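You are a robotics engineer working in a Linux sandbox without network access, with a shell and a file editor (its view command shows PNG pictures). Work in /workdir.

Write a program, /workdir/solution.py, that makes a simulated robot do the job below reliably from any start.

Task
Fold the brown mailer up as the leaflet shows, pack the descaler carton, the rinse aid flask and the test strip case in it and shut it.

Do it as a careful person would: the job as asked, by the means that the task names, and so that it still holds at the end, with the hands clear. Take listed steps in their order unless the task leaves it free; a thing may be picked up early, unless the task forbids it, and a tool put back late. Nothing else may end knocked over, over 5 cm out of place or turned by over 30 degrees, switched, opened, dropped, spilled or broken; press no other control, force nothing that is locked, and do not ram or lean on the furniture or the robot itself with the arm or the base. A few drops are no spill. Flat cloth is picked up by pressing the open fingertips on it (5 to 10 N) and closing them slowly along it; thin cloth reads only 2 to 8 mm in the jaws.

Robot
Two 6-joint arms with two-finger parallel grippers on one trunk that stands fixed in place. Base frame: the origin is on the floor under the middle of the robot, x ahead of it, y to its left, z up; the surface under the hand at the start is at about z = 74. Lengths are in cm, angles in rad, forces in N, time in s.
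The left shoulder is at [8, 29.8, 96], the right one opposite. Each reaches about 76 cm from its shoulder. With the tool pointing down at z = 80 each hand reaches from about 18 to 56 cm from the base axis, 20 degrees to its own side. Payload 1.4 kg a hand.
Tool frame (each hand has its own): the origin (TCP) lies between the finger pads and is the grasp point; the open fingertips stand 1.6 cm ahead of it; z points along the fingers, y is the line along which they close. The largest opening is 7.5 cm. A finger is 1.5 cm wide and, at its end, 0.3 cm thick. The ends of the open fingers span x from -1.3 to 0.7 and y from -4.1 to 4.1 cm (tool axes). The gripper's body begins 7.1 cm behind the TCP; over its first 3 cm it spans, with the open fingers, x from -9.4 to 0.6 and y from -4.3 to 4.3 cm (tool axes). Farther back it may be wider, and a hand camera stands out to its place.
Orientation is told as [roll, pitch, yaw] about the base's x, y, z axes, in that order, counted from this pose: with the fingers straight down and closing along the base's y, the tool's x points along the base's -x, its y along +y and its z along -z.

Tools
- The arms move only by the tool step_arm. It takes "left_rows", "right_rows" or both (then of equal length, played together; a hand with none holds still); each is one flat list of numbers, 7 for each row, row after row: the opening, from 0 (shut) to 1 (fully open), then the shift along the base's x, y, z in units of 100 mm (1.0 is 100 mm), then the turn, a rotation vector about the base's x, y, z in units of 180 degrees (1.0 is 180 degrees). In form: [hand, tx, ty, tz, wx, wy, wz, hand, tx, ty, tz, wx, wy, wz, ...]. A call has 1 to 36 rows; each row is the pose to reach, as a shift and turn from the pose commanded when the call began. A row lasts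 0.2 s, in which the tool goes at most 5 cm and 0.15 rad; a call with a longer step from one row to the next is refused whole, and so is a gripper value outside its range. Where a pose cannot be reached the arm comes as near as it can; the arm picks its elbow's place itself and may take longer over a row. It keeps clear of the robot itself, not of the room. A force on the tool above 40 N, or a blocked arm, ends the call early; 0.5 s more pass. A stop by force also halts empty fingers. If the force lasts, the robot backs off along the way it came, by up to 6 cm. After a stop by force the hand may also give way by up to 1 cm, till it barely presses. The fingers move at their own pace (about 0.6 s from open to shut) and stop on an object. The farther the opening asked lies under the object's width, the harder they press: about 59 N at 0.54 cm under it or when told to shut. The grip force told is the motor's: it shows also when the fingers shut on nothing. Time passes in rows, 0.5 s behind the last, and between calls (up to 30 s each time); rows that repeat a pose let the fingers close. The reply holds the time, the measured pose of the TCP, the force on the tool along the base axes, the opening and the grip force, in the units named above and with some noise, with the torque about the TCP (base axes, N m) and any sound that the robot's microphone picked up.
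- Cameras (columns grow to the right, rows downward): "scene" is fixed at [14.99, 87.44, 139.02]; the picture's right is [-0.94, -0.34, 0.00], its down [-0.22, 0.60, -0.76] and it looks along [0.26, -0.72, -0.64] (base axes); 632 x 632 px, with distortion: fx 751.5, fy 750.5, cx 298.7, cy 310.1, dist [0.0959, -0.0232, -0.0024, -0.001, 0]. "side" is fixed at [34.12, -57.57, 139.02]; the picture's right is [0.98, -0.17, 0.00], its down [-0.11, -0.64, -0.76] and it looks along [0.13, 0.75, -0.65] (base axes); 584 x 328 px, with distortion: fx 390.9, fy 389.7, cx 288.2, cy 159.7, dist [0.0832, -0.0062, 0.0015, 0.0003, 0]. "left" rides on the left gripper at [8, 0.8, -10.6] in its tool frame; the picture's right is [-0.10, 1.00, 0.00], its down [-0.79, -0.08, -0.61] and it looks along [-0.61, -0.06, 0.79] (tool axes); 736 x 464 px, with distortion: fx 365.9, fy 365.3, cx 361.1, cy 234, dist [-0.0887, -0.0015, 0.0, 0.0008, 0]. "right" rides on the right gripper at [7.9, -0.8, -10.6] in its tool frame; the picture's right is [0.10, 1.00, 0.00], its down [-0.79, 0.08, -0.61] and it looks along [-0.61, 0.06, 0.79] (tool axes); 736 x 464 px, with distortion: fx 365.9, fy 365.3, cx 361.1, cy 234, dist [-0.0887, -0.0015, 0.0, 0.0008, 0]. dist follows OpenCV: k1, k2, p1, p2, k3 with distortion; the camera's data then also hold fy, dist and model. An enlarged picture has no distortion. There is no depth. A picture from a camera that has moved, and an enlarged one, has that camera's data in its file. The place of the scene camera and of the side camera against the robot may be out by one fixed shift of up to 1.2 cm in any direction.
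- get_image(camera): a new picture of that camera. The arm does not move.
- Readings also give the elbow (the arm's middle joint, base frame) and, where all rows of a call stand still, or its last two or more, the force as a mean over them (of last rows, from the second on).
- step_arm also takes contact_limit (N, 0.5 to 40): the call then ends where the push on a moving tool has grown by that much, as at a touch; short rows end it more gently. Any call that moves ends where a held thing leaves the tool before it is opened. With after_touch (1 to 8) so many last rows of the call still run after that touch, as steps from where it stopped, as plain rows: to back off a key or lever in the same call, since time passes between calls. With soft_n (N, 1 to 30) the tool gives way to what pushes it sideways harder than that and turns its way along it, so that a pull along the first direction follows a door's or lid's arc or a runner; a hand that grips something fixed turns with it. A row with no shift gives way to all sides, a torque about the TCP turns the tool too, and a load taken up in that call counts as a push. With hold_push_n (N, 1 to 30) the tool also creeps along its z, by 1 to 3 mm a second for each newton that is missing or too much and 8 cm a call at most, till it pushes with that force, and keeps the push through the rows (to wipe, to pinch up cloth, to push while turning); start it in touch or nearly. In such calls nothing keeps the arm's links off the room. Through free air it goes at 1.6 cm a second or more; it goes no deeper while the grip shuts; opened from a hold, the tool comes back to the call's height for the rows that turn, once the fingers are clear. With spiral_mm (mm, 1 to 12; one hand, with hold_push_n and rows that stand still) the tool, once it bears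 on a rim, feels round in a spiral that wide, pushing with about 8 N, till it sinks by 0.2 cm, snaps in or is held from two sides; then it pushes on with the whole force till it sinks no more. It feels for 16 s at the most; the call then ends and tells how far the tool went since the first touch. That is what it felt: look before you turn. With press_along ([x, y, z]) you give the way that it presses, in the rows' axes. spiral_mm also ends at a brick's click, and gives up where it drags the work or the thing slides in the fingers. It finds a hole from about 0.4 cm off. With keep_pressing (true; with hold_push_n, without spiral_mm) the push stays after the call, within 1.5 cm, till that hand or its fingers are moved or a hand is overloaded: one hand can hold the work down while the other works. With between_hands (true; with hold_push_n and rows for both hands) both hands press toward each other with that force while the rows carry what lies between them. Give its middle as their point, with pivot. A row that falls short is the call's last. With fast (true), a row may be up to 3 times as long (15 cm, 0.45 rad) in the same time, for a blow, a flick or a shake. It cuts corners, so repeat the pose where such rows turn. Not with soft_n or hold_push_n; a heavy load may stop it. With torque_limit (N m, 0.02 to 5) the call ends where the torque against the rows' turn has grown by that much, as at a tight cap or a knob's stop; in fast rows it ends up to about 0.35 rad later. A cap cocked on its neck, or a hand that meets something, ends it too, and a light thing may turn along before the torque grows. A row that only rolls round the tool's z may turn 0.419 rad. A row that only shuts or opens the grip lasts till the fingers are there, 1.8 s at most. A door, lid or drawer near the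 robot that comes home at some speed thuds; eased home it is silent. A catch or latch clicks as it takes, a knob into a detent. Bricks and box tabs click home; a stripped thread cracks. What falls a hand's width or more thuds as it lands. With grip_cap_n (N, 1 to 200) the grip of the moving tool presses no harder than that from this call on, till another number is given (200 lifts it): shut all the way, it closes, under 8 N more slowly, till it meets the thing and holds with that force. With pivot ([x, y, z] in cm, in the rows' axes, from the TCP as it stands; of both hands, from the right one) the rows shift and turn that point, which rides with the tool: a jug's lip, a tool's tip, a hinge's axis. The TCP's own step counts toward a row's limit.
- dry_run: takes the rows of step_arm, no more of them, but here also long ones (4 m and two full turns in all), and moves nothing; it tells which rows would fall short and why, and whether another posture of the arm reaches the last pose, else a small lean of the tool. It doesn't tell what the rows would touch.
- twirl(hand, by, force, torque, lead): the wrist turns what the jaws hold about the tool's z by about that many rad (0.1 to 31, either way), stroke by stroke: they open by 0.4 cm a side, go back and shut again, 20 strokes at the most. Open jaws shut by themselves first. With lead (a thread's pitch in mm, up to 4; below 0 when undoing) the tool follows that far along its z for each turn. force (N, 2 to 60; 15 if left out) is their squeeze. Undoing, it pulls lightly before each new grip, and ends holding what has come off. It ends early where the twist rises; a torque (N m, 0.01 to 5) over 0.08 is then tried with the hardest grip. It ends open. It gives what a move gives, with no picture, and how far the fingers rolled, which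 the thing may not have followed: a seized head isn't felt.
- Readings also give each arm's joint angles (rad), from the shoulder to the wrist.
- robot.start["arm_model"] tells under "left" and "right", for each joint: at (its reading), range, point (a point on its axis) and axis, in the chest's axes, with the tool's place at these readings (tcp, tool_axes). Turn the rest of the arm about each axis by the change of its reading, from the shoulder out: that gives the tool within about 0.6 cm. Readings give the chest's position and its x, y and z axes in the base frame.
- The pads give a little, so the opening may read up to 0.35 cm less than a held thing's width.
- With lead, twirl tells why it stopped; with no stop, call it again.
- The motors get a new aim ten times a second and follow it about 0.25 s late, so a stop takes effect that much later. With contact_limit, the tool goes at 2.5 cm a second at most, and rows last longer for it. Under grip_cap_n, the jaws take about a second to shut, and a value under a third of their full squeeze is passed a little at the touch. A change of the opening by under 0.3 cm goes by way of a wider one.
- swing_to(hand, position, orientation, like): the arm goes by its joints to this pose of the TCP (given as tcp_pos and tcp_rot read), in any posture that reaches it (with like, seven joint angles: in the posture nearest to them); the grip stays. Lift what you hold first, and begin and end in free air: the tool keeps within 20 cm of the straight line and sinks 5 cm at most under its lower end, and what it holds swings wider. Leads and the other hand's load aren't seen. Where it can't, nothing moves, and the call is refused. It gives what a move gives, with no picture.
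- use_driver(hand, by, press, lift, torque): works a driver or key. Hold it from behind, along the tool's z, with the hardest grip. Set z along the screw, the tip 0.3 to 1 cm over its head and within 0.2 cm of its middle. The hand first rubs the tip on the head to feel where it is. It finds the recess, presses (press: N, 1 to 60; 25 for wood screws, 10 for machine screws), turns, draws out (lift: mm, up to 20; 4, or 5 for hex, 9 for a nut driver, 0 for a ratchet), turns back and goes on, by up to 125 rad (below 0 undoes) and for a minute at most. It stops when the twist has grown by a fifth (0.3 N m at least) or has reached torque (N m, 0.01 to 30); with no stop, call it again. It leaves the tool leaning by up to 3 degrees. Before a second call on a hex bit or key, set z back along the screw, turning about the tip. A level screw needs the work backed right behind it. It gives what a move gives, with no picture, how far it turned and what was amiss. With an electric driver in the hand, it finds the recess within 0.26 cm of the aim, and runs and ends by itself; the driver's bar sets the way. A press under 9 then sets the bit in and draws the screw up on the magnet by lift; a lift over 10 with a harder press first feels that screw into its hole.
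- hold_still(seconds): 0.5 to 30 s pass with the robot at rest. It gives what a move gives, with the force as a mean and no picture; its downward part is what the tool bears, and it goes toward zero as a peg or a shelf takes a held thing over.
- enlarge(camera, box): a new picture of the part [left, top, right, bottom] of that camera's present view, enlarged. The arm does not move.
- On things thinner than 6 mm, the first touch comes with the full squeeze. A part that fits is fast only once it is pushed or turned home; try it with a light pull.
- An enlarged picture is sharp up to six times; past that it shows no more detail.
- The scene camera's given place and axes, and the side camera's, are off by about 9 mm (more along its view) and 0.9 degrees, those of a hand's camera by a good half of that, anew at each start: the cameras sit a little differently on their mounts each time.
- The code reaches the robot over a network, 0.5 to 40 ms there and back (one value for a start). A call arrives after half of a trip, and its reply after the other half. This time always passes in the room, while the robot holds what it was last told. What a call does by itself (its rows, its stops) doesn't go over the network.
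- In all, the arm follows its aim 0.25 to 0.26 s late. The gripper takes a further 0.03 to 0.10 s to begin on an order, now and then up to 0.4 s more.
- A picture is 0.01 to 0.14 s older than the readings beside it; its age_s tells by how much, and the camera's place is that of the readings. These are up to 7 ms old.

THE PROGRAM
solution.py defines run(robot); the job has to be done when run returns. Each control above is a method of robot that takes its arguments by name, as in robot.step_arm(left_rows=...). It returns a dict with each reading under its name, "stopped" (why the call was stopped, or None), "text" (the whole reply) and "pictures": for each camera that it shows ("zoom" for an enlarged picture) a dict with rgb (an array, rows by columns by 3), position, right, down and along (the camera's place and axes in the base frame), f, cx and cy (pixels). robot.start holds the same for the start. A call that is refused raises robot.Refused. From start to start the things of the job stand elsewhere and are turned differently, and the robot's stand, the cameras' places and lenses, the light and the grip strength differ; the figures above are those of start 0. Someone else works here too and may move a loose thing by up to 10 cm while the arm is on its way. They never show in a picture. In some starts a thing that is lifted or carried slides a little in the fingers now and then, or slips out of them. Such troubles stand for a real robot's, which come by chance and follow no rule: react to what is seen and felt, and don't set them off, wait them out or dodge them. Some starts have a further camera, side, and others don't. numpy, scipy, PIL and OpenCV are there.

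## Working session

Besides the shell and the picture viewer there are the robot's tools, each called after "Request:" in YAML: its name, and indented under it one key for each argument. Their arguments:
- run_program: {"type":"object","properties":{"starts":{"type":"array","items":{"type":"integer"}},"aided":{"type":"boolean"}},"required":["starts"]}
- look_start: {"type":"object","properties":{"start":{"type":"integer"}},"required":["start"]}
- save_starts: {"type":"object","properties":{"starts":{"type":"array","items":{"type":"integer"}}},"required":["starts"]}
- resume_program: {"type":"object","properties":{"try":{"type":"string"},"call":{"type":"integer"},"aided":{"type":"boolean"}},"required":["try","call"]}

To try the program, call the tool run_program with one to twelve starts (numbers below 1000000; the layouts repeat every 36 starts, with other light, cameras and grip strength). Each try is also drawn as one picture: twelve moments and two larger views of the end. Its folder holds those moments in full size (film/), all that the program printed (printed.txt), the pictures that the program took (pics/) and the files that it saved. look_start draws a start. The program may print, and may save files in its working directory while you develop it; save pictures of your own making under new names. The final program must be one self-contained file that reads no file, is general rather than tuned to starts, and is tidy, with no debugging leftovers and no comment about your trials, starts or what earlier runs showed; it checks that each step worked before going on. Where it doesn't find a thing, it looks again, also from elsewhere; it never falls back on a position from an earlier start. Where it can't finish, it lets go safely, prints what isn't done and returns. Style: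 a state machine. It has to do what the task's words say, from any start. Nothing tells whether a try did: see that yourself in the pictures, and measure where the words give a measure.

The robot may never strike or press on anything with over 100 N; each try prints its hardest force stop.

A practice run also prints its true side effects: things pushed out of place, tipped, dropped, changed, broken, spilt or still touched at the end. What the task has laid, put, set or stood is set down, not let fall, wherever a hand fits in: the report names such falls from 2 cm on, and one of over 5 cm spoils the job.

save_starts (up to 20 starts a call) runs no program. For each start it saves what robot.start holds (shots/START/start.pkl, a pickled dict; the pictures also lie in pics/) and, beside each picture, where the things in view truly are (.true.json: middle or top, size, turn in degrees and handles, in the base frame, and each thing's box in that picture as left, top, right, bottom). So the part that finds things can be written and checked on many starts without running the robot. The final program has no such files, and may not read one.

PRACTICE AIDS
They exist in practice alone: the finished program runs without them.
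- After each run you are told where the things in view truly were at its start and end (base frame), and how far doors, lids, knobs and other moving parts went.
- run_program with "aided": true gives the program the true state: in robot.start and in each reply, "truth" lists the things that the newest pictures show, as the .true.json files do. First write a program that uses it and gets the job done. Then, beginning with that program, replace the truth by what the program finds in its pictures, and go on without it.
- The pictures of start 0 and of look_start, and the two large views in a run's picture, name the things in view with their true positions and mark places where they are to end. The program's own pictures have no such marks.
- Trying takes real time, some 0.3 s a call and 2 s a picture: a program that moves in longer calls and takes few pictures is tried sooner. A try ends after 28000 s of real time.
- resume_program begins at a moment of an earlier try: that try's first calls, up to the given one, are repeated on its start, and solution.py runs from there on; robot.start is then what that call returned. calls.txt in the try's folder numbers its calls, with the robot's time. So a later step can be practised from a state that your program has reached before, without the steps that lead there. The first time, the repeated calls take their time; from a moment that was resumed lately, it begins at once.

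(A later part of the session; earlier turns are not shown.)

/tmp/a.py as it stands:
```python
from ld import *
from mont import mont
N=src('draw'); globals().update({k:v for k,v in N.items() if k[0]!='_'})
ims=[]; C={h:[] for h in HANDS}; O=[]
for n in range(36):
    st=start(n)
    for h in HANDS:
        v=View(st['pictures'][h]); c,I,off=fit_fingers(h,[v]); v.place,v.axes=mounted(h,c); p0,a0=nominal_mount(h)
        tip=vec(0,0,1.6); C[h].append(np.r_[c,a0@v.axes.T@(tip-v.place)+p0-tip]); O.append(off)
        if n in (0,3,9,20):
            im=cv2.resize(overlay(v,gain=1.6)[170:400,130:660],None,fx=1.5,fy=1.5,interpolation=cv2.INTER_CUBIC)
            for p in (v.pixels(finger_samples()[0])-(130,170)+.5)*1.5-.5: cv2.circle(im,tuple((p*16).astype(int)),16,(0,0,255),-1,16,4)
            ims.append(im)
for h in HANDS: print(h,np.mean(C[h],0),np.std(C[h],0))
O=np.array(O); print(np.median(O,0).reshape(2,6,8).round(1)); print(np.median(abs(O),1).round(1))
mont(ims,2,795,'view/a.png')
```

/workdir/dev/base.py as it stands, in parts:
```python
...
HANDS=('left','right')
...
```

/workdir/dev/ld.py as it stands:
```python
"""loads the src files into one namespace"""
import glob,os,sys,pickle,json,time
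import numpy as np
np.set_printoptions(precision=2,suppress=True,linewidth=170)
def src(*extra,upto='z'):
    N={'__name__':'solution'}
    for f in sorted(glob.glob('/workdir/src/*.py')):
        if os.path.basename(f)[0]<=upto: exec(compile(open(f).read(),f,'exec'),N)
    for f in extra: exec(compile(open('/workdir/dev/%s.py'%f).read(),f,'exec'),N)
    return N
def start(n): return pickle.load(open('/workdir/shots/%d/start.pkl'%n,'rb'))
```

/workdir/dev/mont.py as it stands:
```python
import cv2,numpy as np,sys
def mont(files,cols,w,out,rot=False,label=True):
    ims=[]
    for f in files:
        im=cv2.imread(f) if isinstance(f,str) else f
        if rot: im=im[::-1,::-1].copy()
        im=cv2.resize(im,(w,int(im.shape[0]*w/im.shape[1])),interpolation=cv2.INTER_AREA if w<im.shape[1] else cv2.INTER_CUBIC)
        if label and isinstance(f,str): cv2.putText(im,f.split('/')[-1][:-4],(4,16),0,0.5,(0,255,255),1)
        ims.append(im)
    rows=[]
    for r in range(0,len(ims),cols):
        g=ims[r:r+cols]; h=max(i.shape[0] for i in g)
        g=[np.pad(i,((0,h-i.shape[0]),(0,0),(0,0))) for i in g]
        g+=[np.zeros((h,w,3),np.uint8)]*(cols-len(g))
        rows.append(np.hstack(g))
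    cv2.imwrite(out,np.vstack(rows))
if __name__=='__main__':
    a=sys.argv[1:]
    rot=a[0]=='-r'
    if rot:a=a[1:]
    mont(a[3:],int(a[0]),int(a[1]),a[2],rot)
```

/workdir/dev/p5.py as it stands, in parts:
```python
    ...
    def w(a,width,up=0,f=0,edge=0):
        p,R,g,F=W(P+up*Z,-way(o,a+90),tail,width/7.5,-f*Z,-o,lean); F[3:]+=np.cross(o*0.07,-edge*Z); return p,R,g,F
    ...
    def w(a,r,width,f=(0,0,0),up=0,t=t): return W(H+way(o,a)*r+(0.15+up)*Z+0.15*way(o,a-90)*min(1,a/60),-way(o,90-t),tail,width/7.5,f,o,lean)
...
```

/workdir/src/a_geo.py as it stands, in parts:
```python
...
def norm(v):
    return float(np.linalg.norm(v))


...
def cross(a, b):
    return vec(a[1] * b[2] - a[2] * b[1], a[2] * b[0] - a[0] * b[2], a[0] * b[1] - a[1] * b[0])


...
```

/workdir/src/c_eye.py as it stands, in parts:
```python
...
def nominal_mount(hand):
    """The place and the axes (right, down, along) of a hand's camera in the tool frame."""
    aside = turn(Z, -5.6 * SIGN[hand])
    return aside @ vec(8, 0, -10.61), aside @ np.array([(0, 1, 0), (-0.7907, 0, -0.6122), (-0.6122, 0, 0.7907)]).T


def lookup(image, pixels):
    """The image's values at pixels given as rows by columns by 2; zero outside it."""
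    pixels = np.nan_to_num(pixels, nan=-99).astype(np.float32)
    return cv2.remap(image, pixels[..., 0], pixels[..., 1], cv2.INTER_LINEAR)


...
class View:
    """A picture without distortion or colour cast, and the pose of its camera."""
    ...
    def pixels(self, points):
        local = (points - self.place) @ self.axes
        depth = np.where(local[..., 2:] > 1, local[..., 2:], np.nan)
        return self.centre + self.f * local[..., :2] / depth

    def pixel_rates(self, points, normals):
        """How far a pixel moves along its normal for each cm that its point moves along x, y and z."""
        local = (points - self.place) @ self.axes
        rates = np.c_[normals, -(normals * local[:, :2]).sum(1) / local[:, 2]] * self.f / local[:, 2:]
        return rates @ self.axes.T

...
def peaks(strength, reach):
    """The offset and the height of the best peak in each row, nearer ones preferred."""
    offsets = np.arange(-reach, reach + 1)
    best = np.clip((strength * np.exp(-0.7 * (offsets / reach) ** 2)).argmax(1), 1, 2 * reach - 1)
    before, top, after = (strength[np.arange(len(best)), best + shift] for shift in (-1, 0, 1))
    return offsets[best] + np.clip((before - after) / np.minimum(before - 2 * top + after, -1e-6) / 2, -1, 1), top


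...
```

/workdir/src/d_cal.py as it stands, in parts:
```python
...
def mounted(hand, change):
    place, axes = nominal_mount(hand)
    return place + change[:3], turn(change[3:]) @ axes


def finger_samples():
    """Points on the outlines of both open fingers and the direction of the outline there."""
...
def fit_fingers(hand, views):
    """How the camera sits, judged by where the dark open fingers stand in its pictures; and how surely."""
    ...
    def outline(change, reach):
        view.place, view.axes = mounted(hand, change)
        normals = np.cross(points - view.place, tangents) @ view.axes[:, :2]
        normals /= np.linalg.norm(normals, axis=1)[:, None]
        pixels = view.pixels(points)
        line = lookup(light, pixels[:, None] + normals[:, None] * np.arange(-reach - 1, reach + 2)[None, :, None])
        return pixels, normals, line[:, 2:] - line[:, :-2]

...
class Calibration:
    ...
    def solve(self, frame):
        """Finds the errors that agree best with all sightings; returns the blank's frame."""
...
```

View /workdir/view/a.png

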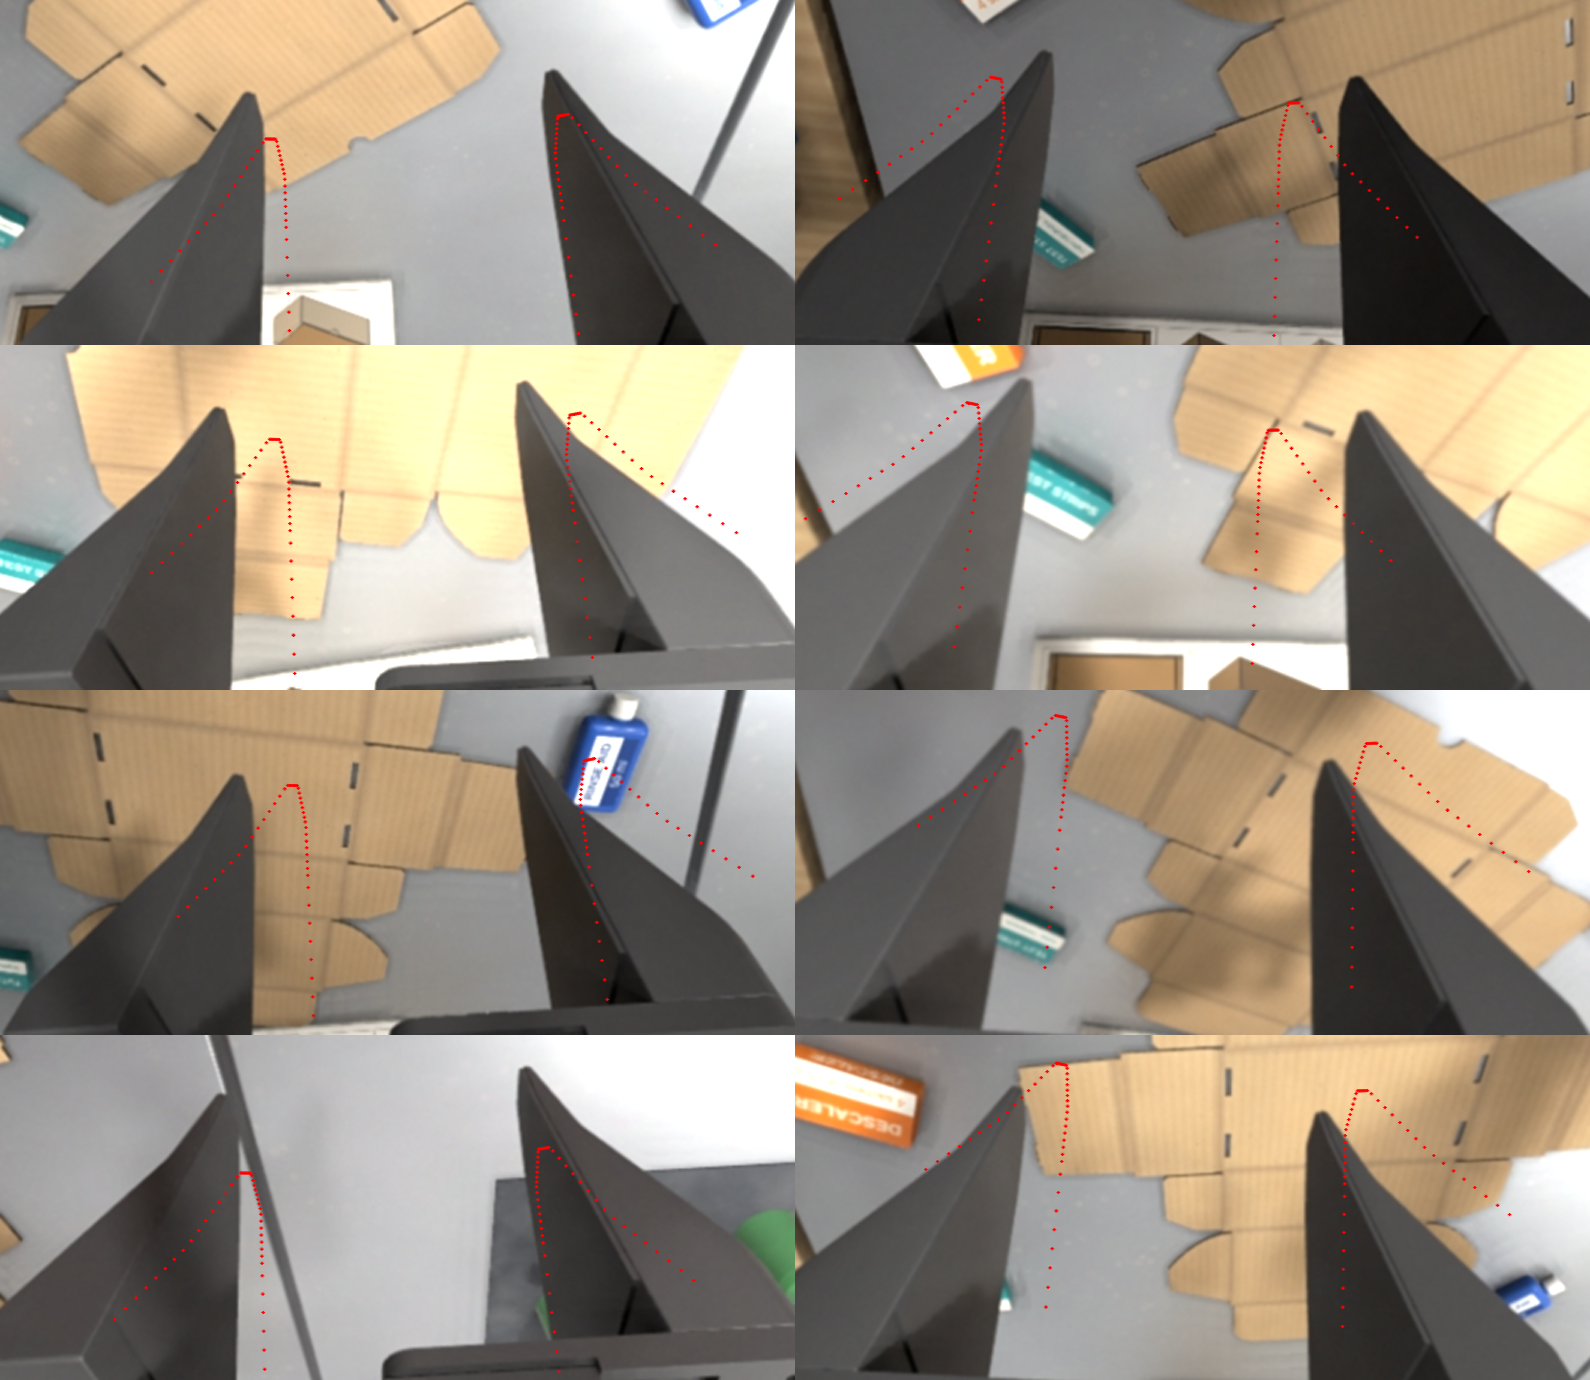

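```bash
cd /workdir; sed -i 's/normals = np.cross(points - view.place, tangents)/normals = np.cross(tangents, points - view.place)/' src/d_cal.py; sed -i 's/if n in (0,3,9,20):/if n in (0,20):/' /tmp/a.py; sim/run /tmp/a.py
```

```text
left [ 0.09  0.04  0.16  0.12 -0.55 -0.05  0.02 -0.02 -0.09] [0.37 0.32 0.38 0.2  0.3  0.22 0.42 0.35 0.38]
right [ 0.04 -0.01  0.26 -0.05 -0.49  0.03  0.07  0.   -0.19] [0.38 0.32 0.44 0.3  0.29 0.25 0.41 0.37 0.45]
[[[-3.  -3.  -3.  -3.  -2.8 -2.1 -1.4 -0.9]
  [-0.7 -0.7 -0.7 -0.7 -0.7 -0.7 -0.7 -0.6]
  [-0.3  0.3  0.7  0.9  0.8  0.7  0.5  0.4]
  [ 2.   3.   3.   3.   3.   3.   3.   3. ]
  [ 2.1  1.7  1.2  0.8  0.3 -0.1 -0.6 -0.4]
  [ 0.  -0.2 -0.3 -0.7 -0.8 -1.  -1.2 -1.6]]

 [[-3.  -3.  -3.  -3.  -2.6 -2.  -1.4 -0.9]
  [-0.6 -0.6 -0.6 -0.6 -0.7 -0.7 -0.6 -0.6]
  [-0.4  0.2  0.8  0.9  0.8  0.7  0.6  0.4]
  [ 2.3  3.   3.   3.   3.   3.   3.   3. ]
  [ 2.1  1.8  1.2  0.8  0.4 -0.1 -0.5 -0.4]
  [-0.1 -0.2 -0.4 -0.6 -0.9 -1.2 -1.4 -1.9]]]
[1.  1.  1.2 1.  1.3 1.1 0.9 1.  0.9 1.1 0.9 1.5 1.  1.  1.1 1.1 1.1 1.  0.9 1.2 1.2 1.1 0.9 1.1 0.8 0.9 1.  1.  1.  1.1 1.1 0.8 0.9 1.4 1.  1.2 1.1 1.2 1.2 1.  0.8 1.
 1.  0.6 0.9 1.2 0.8 1.2 1.1 0.9 1.  1.1 1.  1.3 1.  0.8 0.9 1.5 1.  1.1 0.8 1.1 1.2 1.1 1.1 1.  1.2 1.  1.  1.4 0.9 1.1]
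```

View /workdir/view/a.png

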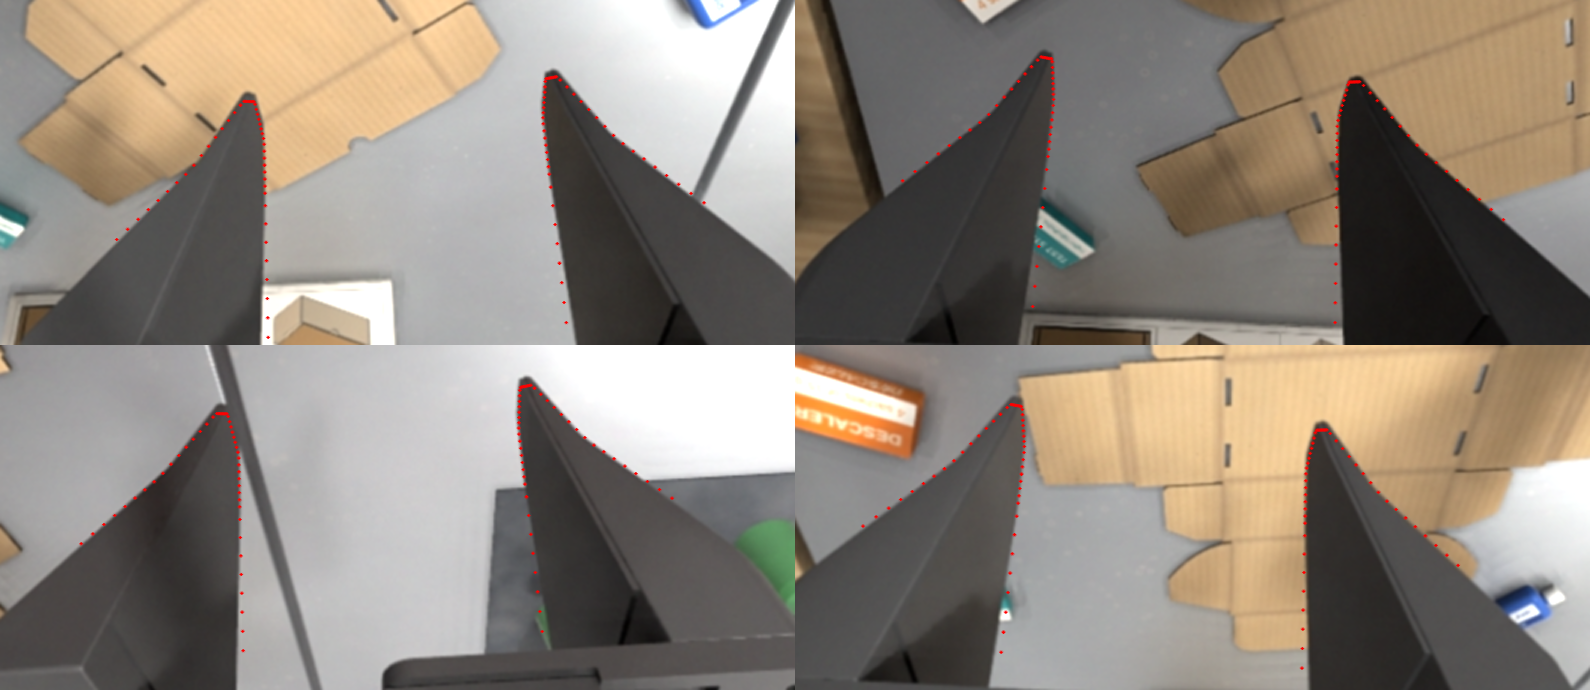

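```bash
cd /workdir; cat > /tmp/a.py <<'E'
from ld import *
N=src('draw'); globals().update({k:v for k,v in N.items() if k[0]!='_'})
V=[(h,View(start(n)['pictures'][h])) for n in range(36) for h in HANDS]
T=np.array([(-4.0,0,-2.0),(-1.75,0,0.3),(-0.75,0,1.45),(0.6,0.02,1.6),(0.6,0.22,1.6),(0.6,0.88,-1.15),(0.6,1.8,-3.2)]); T0=T.copy()
sd=np.array([(.3,.01,.3),(.3,.01,.3),(.3,.01,.2),(.1,.03,.02),(.1,.1,.02),(.02,.2,.3),(.02,.3,.3)])
for it in range(6):
    N['FINGER_OUTLINE']=T; S=np.zeros((21,21)); b=np.zeros(21); C=[]; O=[]; Js=[]
    pts,tan=finger_samples()
    W=np.zeros((96,7,3))
    for f,k in enumerate((1,-1)):
        for s in range(6):
            for j in range(8): u=(j+.5)/8; W[f*48+s*8+j,s]=(1-u)*vec(1,k,1); W[f*48+s*8+j,s+1]=u*vec(1,k,1)
    for h,v in V:
        c,I,_=fit_fingers(h,[v]); v.place,v.axes=mounted(h,c)
        n=np.cross(tan,pts-v.place)@v.axes[:,:2]; n/=np.linalg.norm(n,axis=1)[:,None]; px=v.pixels(pts); r=6 if it<3 else 3
        line=lookup(v.light,px[:,None]+n[:,None]*np.arange(-r-1,r+2)[None,:,None]); off,hi=peaks(line[:,2:]-line[:,:-2],r)
        pc=v.pixel_rates(pts,n); Jm=-np.c_[pc,np.cross(pts-v.place,pc)*DEG]; Jt=(W*pc[:,None,:]).reshape(96,21); w=(hi>0.05)/(1+(off/(r*.7))**2)**2*0.5
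        H=Jm.T@(Jm*w[:,None])+np.diag(MOUNT_SPREAD**-2); B=Jm.T@(Jt*w[:,None]); g=Jm.T@(w*off)-c*MOUNT_SPREAD**-2
        S+=Jt.T@(Jt*w[:,None])-B.T@np.linalg.solve(H,B); b+=Jt.T@(w*off)-B.T@np.linalg.solve(H,g)
        p0,a0=nominal_mount(h); tip=vec(0,0,1.6); C.append(np.r_[c,a0@v.axes.T@(tip-v.place)+p0-tip]); O.append(off)
    P=sd.ravel()**-2; T=T+np.linalg.solve(S+np.diag(P),b-P*(T-T0).ravel()).reshape(7,3)
    print(np.mean(C,0),np.std(C,0),np.median(np.abs(O)))
print(T.round(2).tolist()); print(np.median(O,0).reshape(2,6,8).round(1)[0]); print(np.median(np.abs(O),1).max())
E
sim/run /tmp/a.py
```

```text
[ 0.16  0.02  0.2   0.03 -1.01 -0.01  0.05 -0.02 -0.06] [0.43 0.32 0.43 0.23 0.2  0.23 0.44 0.35 0.45] 0.7511989176273346
[-0.12  0.02  0.04  0.02 -0.01 -0.01  0.12 -0.02 -0.04] [0.42 0.32 0.46 0.25 0.24 0.25 0.44 0.35 0.47] 0.13357961922883987
[-0.16  0.02  0.06  0.02 -0.04 -0.01  0.17 -0.02 -0.06] [0.42 0.32 0.46 0.26 0.25 0.25 0.44 0.35 0.47] 0.09527348726987839
[-0.16  0.02  0.06  0.03 -0.03 -0.01  0.17 -0.02 -0.06] [0.42 0.32 0.46 0.26 0.25 0.25 0.44 0.35 0.47] 0.09263137355446815
[-0.15  0.02  0.06  0.03 -0.03 -0.01  0.16 -0.02 -0.06] [0.42 0.32 0.46 0.26 0.24 0.26 0.44 0.35 0.47] 0.09343856945633888
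[-0.15  0.02  0.06  0.03 -0.03 -0.01  0.16 -0.02 -0.06] [0.42 0.32 0.46 0.26 0.24 0.26 0.44 0.35 0.47] 0.09357970952987671
[[-3.38, 0.03, -2.05], [-1.79, -0.0, 0.2], [-0.52, -0.01, 1.55], [0.47, 0.0, 1.6], [0.54, 0.24, 1.59], [0.61, 0.69, -1.2], [0.62, 1.55, -3.29]]
[[-0.1 -0.1 -0.1 -0.1 -0.1 -0.  -0.   0. ]
 [-0.   0.  -0.   0.  -0.  -0.  -0.   0. ]
 [-0.1  0.   0.   0.   0.   0.   0.   0. ]
 [-0.2 -0.1 -0.   0.1  0.2  0.2 -0.  -0.4]
 [-0.1 -0.  -0.  -0.  -0.  -0.  -0.  -0. ]
 [ 0.  -0.  -0.  -0.  -0.  -0.   0.   0. ]]
0.5912364721298218
```

```bash
cd /workdir; df -h . | tail -1; du -sh runs; ls runs/056*/pics | head -8; ls runs/056*/pics | wc -l; ls runs/056*/; cat runs/056*/pics/$(ls runs/056*/pics | grep json | grep -v true | head -1); cat runs/04[5-7]*/printed.txt | cut -c1-170
```

```text
/dev/vda        252G  2.0G   80G   3% /
364M	runs
554_zoom.json
554_zoom.png
555_side.json
555_side.png
556_zoom.json
556_zoom.png
559_side.json
559_side.png
74
calls.txt
cp_shut.pkl
film
film.png
pics
printed.txt
solution.py
{"position": [24.76, -76.19, 138.55], "right": [0.9553, -0.2956, 0.0], "down": [-0.1896, -0.6127, -0.7672], "along": [0.2268, 0.733, -0.6414], "f": 1047.3, "cx": 393.1, "cy": 210.0, "age_s": 0.055}resumed h-1 623.7 623.7
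met       t631 [39.3, -0.7, 74.1] y-84.0 t0 BW=91 FW=84 LIW=12 L=-87 RBE=90 RFE=90 RIW=89 ROW=90 RWT=90 | e [-0.19 -0.01 -0.21] w [-0.  1.  0.] F [-5.  3. -1.] g 0.0 39.5
lift      t634 O23.9 T15.3 I51.7 tab x16.55 z10.44 BW 90.8 FW 84.3 e [-0.32  0.03 -0.16] F [-2.  0. -1.] g 0.0 39.3
open      t635 O25.5 T8.9 I39.3 tab x18.60 z10.29 BW 90.8 FW 84.3 e [ 0.79 -0.01  0.63] F [-3.  0.  2.] g 2.94 0.2
push      t636 O52.5 T6.8 I30.3 tab x14.42 z13.28 BW 90.8 FW 84.3 e [-0.26  0.38 -0.08] F [-2.  0. -2.] g 2.99 0.0
push      t638 O75.5 T5.3 I27.1 tab x9.49 z14.23 BW 90.8 FW 84.3 e [-0.5   0.27 -0.4 ] F [-1. -0. -2.] g 2.99 0.0
push      t639 O90.4 T9.0 I33.1 tab x4.89 z12.94 BW 90.8 FW 84.3 e [-0.46  0.33 -0.22] F [-4. -3.  3.] g 2.99 0.0
push      t640 O90.4 T21.8 I46.6 tab x2.93 z10.24 BW 90.8 FW 84.3 e [-0.3   0.41  0.03] F [-5. -2.  4.] g 2.99 0.1
push      t640 O90.4 T39.8 I46.6 tab x2.28 z7.97 BW 90.8 FW 84.3 e [-0.12  0.47  0.17] F [-4. -2.  6.] g 3.0 1.9
down 8    t641 O89.3 T64.6 I53.9 tab x3.05 z4.07 BW 90.8 FW 84.3 e [0.02 0.5  0.45] F [-1.  1.  5.] g 3.0 1.7
down 10   t642 O88.4 T92.1 I45.6 tab x4.44 z1.96 BW 90.8 FW 84.3 e [0.05 0.58 0.65] F [-0.  1.  8.] g 3.03 3.3
down 14   t643 O88.5 T94.2 I43.8 tab x4.46 z1.90 BW 90.8 FW 84.3 e [0.03 0.7  0.31] F [-6. -2. 20.] g 3.12 9.6
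down 20   t644 O88.7 T95.6 I45.1 tab x4.70 z1.65 BW 90.8 FW 84.8 e [0.21 1.05 0.74] F [-4. -3. 25.] g 3.14 16.4
  !! 645.0 left hand out of reach, approached as far as the arm can: row 2 (row 2: the arm would meet the robot's body; short by 1.6 cm and 0.07 rad)
down 27   t645 O88.7 T96.6 I45.1 tab x4.80 z1.56 BW 90.8 FW 85.1 e [0. 0. 0.] F [-4. -3. 28.] g 3.14 16.2
held      t652 O88.8 T97.5 I45.4 tab x4.91 z1.44 BW 90.8 FW 85.8 e [0.01 0.01 0.08] F [-5. -2. 28.] g 3.18 17.3
eased     t652 O88.9 T97.9 I52.1 tab x5.63 z0.93 BW 90.8 FW 85.9 e [0.33 1.16 2.11] F [ 4.  3. 17.] g 3.35 39.2
upright   t655 O90.6 T83.7 I81.6 tab x7.35 z0.28 BW 90.8 FW 85.8 e [0.6  2.48 3.12] F [-9. -1. 29.] g 3.4 21.7
  !! 656.0 stopped in row 1 (left hand): the force on the tool passed its limit at 40 N (the readings are from after the stop); the commanded pose is now the measured one
2.0       t656 O90.4 T70.1 I109.9 tab x9.18 z0.23 BW 90.8 FW 85.9 e [0. 0. 0.] F [-3. -1.  7.] g 1.9 12.1
shut      t658 O90.0 T69.4 I110.7 tab x9.20 z0.24 BW 90.8 FW 85.9 e [-0.01  1.06  1.72] F [3. 2. 2.] g 0.84 50.4
ramp      t661 O89.8 T69.6 I107.7 tab x8.85 z0.25 BW 90.8 FW 85.9 e [-0.08  0.46  0.97] F [ 2.  2. -2.] g 1.59 0.0
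left      t662 O57.2 T54.6 I60.3 tab x6.32 z7.56 BW 90.8 FW 85.9 e [-0.42  0.01  0.97] F [-1.  1. -0.] g 2.61 0.1
side      t671 [40.2, -0.6, 74.1] y-86.0 t0 LBE=89 LFE=88 LIW=60 LLW=102 LOW=51 LWT=55 RBE=90 RFE=90 RIW=89 ROW=90 RWT=90
resumed home-1 640.4 640.4
down 8    t641 O89.5 T64.4 I54.4 tab x3.05 z4.01 BW 90.8 FW 84.3 e [0.04 0.47 0.46] F [-0.  2.  6.] g 3.0 2.1
down 10   t642 O88.4 T91.9 I46.0 tab x4.46 z1.95 BW 90.8 FW 84.3 e [0.06 0.58 0.62] F [0. 2. 8.] g 3.03 4.3
  !! 643.5 stopped in row 2 (left hand): the held thing left the tool; the commanded pose is now the measured one
swing     t644 O87.7 T88.1 I41.8 tab x3.83 z2.80 BW 90.8 FW 84.6 e [0. 0. 0.] F [-1. -0.  2.] g 3.57 7.9
cap35     t645 O88.9 T96.3 I54.1 tab x5.67 z0.93 BW 90.8 FW 85.1 e [0.17 0.42 0.12] F [-1. -2. 18.] g 2.36 31.4
held      t651 O88.9 T97.3 I53.8 tab x5.75 z0.87 BW 90.8 FW 85.5 e [0.13 0.41 0.08] F [-0. -2. 19.] g 2.39 30.9
eased     t652 O88.7 T95.5 I47.6 tab x4.93 z1.46 BW 90.8 FW 85.6 e [0.02 0.75 0.48] F [-1. -2.  4.] g 3.4 5.5
  !! 654.5 left hand out of reach, approached as far as the arm can: row 5 (row 5: the arm would meet the other arm; short by 0.2 cm and 0.052 rad)
upright   t654 O89.0 T96.9 I56.7 tab x6.02 z0.72 BW 90.8 FW 85.6 e [0. 0. 0.] F [-3. -2.  2.] g 3.05 0.5
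  !! 655.3 left hand out of reach, approached as far as the arm can: row 1 (row 1: the arm would meet the other arm; short by 1.0 cm and 0.105 rad)
shut      t655 O89.8 T81.7 I85.8 tab x7.62 z0.27 BW 90.8 FW 85.6 e [0. 0. 0.] F [-5. -1.  5.] g 1.8 31.1
  !! 656.5 left hand out of reach, approached as far as the arm can: row 1 (row 1: the arm would meet the other arm; short by 1.7 cm and 0.122 rad)
cap12     t656 O89.3 T82.5 I85.0 tab x7.62 z0.28 BW 90.8 FW 85.6 e [0. 0. 0.] F [-3. -1.  4.] g 1.83 12.5
  !! 657.2 left hand out of reach, approached as far as the arm can: row 1 (row 1: the arm would meet the other arm; short by 1.4 cm and 0.07 rad)
slid      t657 O89.2 T82.6 I85.0 tab x7.63 z0.28 BW 90.8 FW 85.6 e [0. 0. 0.] F [-3. -1.  4.] g 1.83 12.0
  !! 658.5 left hand out of reach, approached as far as the arm can: row 1 (row 1: the arm would meet the other arm; short by 1.2 cm and 0.105 rad)
ramp      t658 O90.0 T69.9 I110.1 tab x9.18 z0.23 BW 90.8 FW 85.6 e [0. 0. 0.] F [-0.  1.  3.] g 0.85 55.2
left      t660 O89.9 T69.3 I109.4 tab x9.02 z0.24 BW 90.8 FW 85.6 e [-0.52 -0.45  0.36] F [ 1. -0. -1.] g 2.76 0.0
side      t669 [39.6, -1.1, 74.1] y-84.0 t0 LBE=90 LFE=90 LIW=109 LLW=102 LOW=90 LWT=69 RBE=90 RFE=90 RIW=89 ROW=90 RWT=90
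resumed pressed-1 650.9 650.9
eased     t652 O88.7 T95.3 I46.6 tab x4.82 z1.56 BW 90.8 FW 85.6 e [-0.01  0.71  0.45] F [-1. -2.  2.] g 3.49 0.3
wall held t663 [39.4, -0.7, 74.2] y-84.0 t0 BW=91 FW=86 LBE=89 LFE=89 LIW=48 LOW=89 LWT=96 RFE=90 RIW=90 RLW=92 ROW=90 RWT=91 | e [-0.    0.22  0.11] w [ 0. -0. -0.] F [ 
upright   t665 O90.1 T96.8 I63.5 tab x6.76 z0.33 BW 90.7 FW 85.6 e [-0.28  0.29  0.03] F [-4. -3.  2.] g 3.19 0.8
shut      t666 O90.4 T66.1 I113.8 tab x9.19 z0.27 BW 90.7 FW 85.7 e [-0.76 -0.04 -0.17] F [-5. -2.  7.] g 0.97 51.1
cap12     t667 O90.4 T68.3 I111.7 tab x9.19 z0.25 BW 90.7 FW 85.7 e [-0.7   0.08 -0.05] F [-1. -1. 12.] g 1.08 15.9
  !! 669.1 heard: click, click
slid      t669 O90.4 T81.9 I98.4 tab x9.18 z0.09 BW 90.6 FW 85.6 e [-0.73  0.06  0.27] F [-2. -1. 16.] g 1.14 14.0
ramp      t673 O89.6 T82.6 I96.8 tab x9.07 z0.09 BW 90.6 FW 85.6 e [-0.37 -0.33  0.34] F [-1. -1.  0.] g 2.34 0.0
left      t674 O89.6 T83.2 I96.2 tab x9.07 z0.09 BW 90.6 FW 85.6 e [-0.32 -0.34 -0.17] F [ 1. -0. -1.] g 2.85 0.0
pressed   t678 O89.6 T83.2 I96.2 tab x9.07 z0.09 BW 90.6 FW 85.6 e [0.36 0.56 0.36] F [-1. -1. 21.] g 0.02 38.7
left      t680 O89.6 T83.2 I96.2 tab x9.07 z0.09 BW 90.6 FW 85.6 e [-0.07 -0.16 -0.45] F [-1.  0. -2.] g 0.02 38.2
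side      t689 [39.6, -1.1, 74.1] y-85.0 t0 LBE=90 LFE=90 LIW=96 LLW=102 LOW=90 LWT=83 RFE=90 RIW=90 RLW=92 ROW=90 RWT=90
```

```bash
cd /workdir; cat runs/027*/printed.txt | cut -c1-200
```

```text
resumed wing1 159.7 159.8
pry left lid wing left (0, -1, 30, 30) 0.48
pressed   t170 [34.2, 0.2, 74.2] y-90.0 t0 RLW=102 | e [0.32 0.91 0.54] w [ 2. -1.  0.] F [ 1. -2. 23.] g 7.18 0.1
pinched   t172 [34.2, 0.4, 74.2] y-90.0 t0 RLW=102 | e [0.41 0.93 0.65] w [ 3. -1.  0.] F [-3. -4. 25.] g 6.62 14.3
tilted    t176 [34.3, 0.4, 74.2] y-90.0 t0 LLW=12 RLW=102 | e [0.39 0.5  0.34] w [ 2. -1. -0.] F [ 1. -0. 22.] g 5.35 0.1
pried     t179 [34.2, 0.4, 74.2] y-90.0 t0 LLW=12 RLW=102
wedge left lid wing left (0, -1, 15, 32) hold ((6, 15), 180, 30) gap 6.1 score 1.09
beside    t199 [34.2, 0.4, 74.2] y-90.0 t0 LLW=12 RLW=82 | e [ 0.11  0.03 -0.04] w [ 0.  0. -0.] F [-0.  1.  1.] g 0.02 42.5
met       t201 [34.2, 0.4, 74.2] y-90.0 t0 LLW=12 RLW=82 | e [-0.15  0.01  0.01] w [-0.  0.  0.] F [-6. -1. -1.] g 0.02 42.5
lifting   t202 [34.2, 0.4, 74.2] y-90.0 t0 LLW=38 RLW=82 | e [0.05 0.02 0.26] w [0. 0. 0.] F [-5. -1. -0.] g 0.02 42.3
lifted    t204 [34.2, 0.4, 74.2] y-90.0 t0 LLW=85 RLW=82 | e [0.03 0.56 0.8 ] w [ 1. -0.  1.] F [-2. -2. -1.] g 0.02 41.9
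folded    t207 [34.2, 0.4, 74.2] y-90.0 t0 LLW=172 RLW=82 | e [1.01 0.89 0.52] w [ 2. -2. -0.] F [-4. -6. 10.] g 0.02 42.3
held      t214 [34.3, 0.3, 74.2] y-90.0 t0 LLW=172 RLW=82 | e [1.01 0.9  0.5 ] w [ 2. -2. -0.] F [-4. -5. 11.] g 0.02 42.3
eased     t216 [34.3, 0.3, 74.2] y-90.0 t0 LLW=103 RLW=82 | e [-0.14 -0.1  -0.16] w [-0.  0. -0.] F [ 0.  4. -2.] g 0.02 42.3
wing      t229 [34.3, 0.3, 74.2] y-90.0 t0 LLW=102
gripped   t237 [34.1, 0.4, 74.2] y-90.0 t0 FW=84 | e [-0.25  0.04  0.15] w [-0.  0. -0.] F [ 1. -1.  5.] g 0.2 54.9
carried   t240 [37.0, 0.5, 74.3] y-90.0 t1 FW=83 | e [ 0.08  0.03 -0.1 ] w [ 0. -0. -0.] F [-4. -1. -0.] g 0.2 55.3
placed    t242 [37.0, 0.5, 74.2] y-90.0 t0 FW=83
gripped   t257 [37.0, 0.5, 74.1] y-90.0 t0 FW=83 RLW=90 | e [ 0.09 -0.05 -0.05] w [-0. -0.  0.] F [-2.  2. -1.] g 0.21 55.1
crank 90  t260 [36.1, 0.1, 74.1] y-95.0 t0 BW=77 FW=83 L=-78 RLW=92 | e [-0.86  0.58  0.34] w [2. 1. 3.] F [-1.  9.  4.] g 0.23 55.2
crank 110 t262 [36.1, 0.1, 74.1] y-95.0 t0 BW=100 FW=83 LLW=105 L=-97 RLW=90 | e [-0.8   0.88  0.18] w [ 3. -0.  3.] F [ 0.  9. 12.] g 0.23 54.8
free      t268 [33.9, -0.6, 74.1] y-90.0 t0 BW=127 FW=83 LLW=101 L=-132 RLW=92 | e [-0.88  4.7   1.84] w [10.  2. -1.] F [-1.  2.  6.] g 0.19 54.5
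crank 125 t269 [33.6, -0.9, 74.1] y-89.0 t0 BW=138 FW=83 LLW=101 L=-140 RBE=-2 RLW=92 | e [-1.05  4.14  1.88] w [10.  2. -1.] F [-2.  3. 11.] g 0.19 54.6
crank 138 t270 [33.5, -0.9, 74.1] y-89.0 t0 BW=141 FW=83 LLW=101 L=-138 RBE=-6 RLW=92 | e [-1.06  3.36  1.02] w [ 8.  2. -2.] F [-1.  2. 15.] g 0.19 55.0
crank 150 t271 [33.5, -0.9, 74.1] y-89.0 t0 BW=144 FW=83 LLW=101 L=-140 RBE=-13 RLW=92 | e [-0.96  2.55  0.35] w [ 7.  2. -2.] F [-1.  2. 18.] g 0.21 54.4
crank 158 t272 [33.5, -0.9, 74.1] y-89.0 t0 BW=145 FW=83 LLW=101 L=-140 RBE=-17 RLW=93 | e [-0.96  2.01 -0.07] w [ 5.  2. -1.] F [ 2. -1. 22.] g 0.21 54.9
held      t282 [33.6, -0.9, 74.1] y-89.0 t0 BW=145 FW=83 LLW=101 L=-140 RBE=-21 RLW=93 | e [-0.88  2.01 -0.06] w [ 4.  2. -1.] F [ 1. -2. 20.] g 0.2 54.9
ease 140  t283 [33.6, -0.9, 74.1] y-89.0 t0 BW=141 FW=83 LLW=101 L=-140 RBE=-16 RLW=93 | e [-1.13  2.49  1.37] w [ 6.  3. -1.] F [ 1. -1.  4.] g 0.2 54.7
ease 122  t285 [33.6, -0.9, 74.1] y-88.0 t0 BW=135 FW=83 LLW=101 L=-140 RBE=-9 RLW=94 | e [-1.11  3.44  2.47] w [ 8.  4. -1.] F [ 1. -4.  5.] g 0.2 54.8
ease 106  t286 [34.8, -0.7, 74.2] y-89.0 t0 BW=112 FW=83 LLW=101 L=-116 RBE=-9 RLW=93 | e [-0.94  2.    1.55] w [ 5.  3. -1.] F [ 2. -4.  6.] g 0.2 55.0
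ease 92   t287 [34.8, -0.2, 74.2] y-89.0 t0 BW=85 FW=83 LLW=101 L=-88 RBE=-9 RLW=92 | e [-0.48  0.74  0.98] w [ 2.  2. -0.] F [ 2. -2. -1.] g 0.2 55.0
back      t292 [34.7, -0.2, 74.2] y-89.0 t0 LBE=-9 LLW=101 RBE=-9
ear held  t312 [34.8, -0.2, 74.2] y-89.0 t0 LBE=-9 RBE=8 RLW=92 | e [ 0.22 -0.15 -0.37] w [-0. -1.  0.] F [-1.  3.  1.] g 0.2 54.9
ear half  t314 [34.8, -0.2, 74.2] y-89.0 t0 BW=88 LBE=-9 RBE=77 RLW=92 | e [ 0.11 -0.15 -0.38] w [-0. -0. -2.] F [ 2. -3.  3.] g 0.2 54.7
ear over  t318 [34.8, -0.2, 74.2] y-89.0 t0 BW=89 LBE=-9 L=-87 RBE=148 RLW=92 | e [-0.01 -0.02 -0.47] w [ 0. -0. -1.] F [ 1. -3.  2.] g 0.2 55.0
ear back  t328 [34.8, -0.2, 74.2] y-89.0 t0 BW=89 LBE=-9 RBE=94 RLW=92 | e [ 0.12 -0.21 -0.4 ] w [-0. -0.  2.] F [-2.  2.  0.] g 0.2 55.0
ear free  t330 [34.8, -0.2, 74.2] y-89.0 t0 BW=78 LBE=-9 L=-87 RBE=89 RLW=92
ear held  t340 [34.8, -0.2, 74.2] y-89.0 t0 FW=83 LBE=-9 RBE=88 RFE=30 | e [0.05 0.09 0.12] w [1. 0. 0.] F [ 1. -1.  1.] g 0.22 55.4
ear half  t343 [34.8, -0.2, 74.2] y-89.0 t0 BW=77 FW=89 LBE=-9 RBE=88 RFE=92 | e [0.05 0.14 0.11] w [ 1. -0.  1.] F [ 1. -3. -1.] g 0.22 54.9
ear over  t346 [34.8, -0.2, 74.2] y-89.0 t0 BW=77 FW=89 LBE=-9 RBE=88 RFE=154 | e [ 0.18 -0.05  0.04] w [ 0. -1.  1.] F [-3.  1. -1.] g 0.22 54.8
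ear back  t354 [34.8, -0.2, 74.2] y-89.0 t0 BW=77 FW=89 LBE=-9 LOW=-2 RBE=88 RFE=94 | e [ 0.14 -0.1   0.04] w [-0. -1. -2.] F [-1.  3. -1.] g 0.22 54.9
ear free  t355 [34.8, -0.2, 74.2] y-89.0 t0 FW=84 LBE=-9 RBE=88 RFE=91 RLW=92
ears      t366 [34.8, -0.2, 74.1] y-89.0 t0 LBE=-9 LLW=101 RBE=88 RFE=91
ear held  t385 [34.8, -0.2, 74.2] y-89.0 t0 LBE=8 LLW=101 RBE=88 RFE=91 | e [-0.12 -0.17 -0.23] w [-0.  0. -0.] F [0. 4. 0.] g 0.2 55.3
ear half  t388 [34.8, -0.2, 74.2] y-89.0 t0 BW=89 LBE=77 LLW=101 RBE=88 RFE=91 | e [ 0.   -0.2  -0.22] w [-0.  0.  2.] F [-2. -3.  2.] g 0.2 55.2
ear over  t391 [34.8, -0.2, 74.2] y-89.0 t0 BW=89 LBE=148 LLW=101 L=-86 RBE=88 RFE=91 | e [ 0.05 -0.09 -0.27] w [ 0. -0.  1.] F [-2. -3.  2.] g 0.22 55.3
ear back  t402 [34.8, -0.2, 74.2] y-89.0 t0 BW=89 LBE=94 LLW=101 RBE=88 RFE=91 | e [-0.02 -0.22 -0.26] w [-1.  0. -2.] F [1. 2. 0.] g 0.22 54.9
ear free  t404 [34.8, -0.2, 74.2] y-89.0 t0 BW=78 LBE=89 LLW=101 L=-86 RBE=88 RFE=91
ear held  t413 [34.9, -0.2, 74.3] y-89.0 t1 FW=85 LBE=89 LFE=30 RBE=88 RFE=91 ROW=-2 | e [-0.16 -0.06 -0.07] w [1. 0. 0.] F [-0. -3. -1.] g 0.2 55.2
ear half  t416 [34.9, -0.2, 74.2] y-89.0 t0 BW=77 FW=90 LBE=89 LFE=92 RBE=88 RFE=91 | e [ 0.08  0.19 -0.22] w [ 0.  0. -1.] F [-2. -3.  0.] g 0.2 55.3
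ear over  t419 [34.9, -0.2, 74.3] y-89.0 t1 BW=77 FW=90 LBE=89 LFE=154 RBE=88 RFE=91 | e [ 0.18 -0.12 -0.51] w [ 0.  0. -1.] F [1. 1. 2.] g 0.21 54.9
ear back  t427 [34.9, -0.2, 74.2] y-89.0 t0 BW=77 FW=90 LBE=89 LFE=94 RBE=88 RFE=91 | e [-0.01  0.13 -0.2 ] w [0. 0. 2.] F [1. 3. 1.] g 0.21 55.3
ear free  t428 [34.9, -0.2, 74.2] y-89.0 t0 BW=77 FW=84 LBE=89 LFE=91 LLW=101 RBE=88 RFE=91
ears      t440 [34.9, -0.2, 74.1] y-89.0 t0 LBE=89 LFE=91 RBE=88 RFE=91 RLW=92
```

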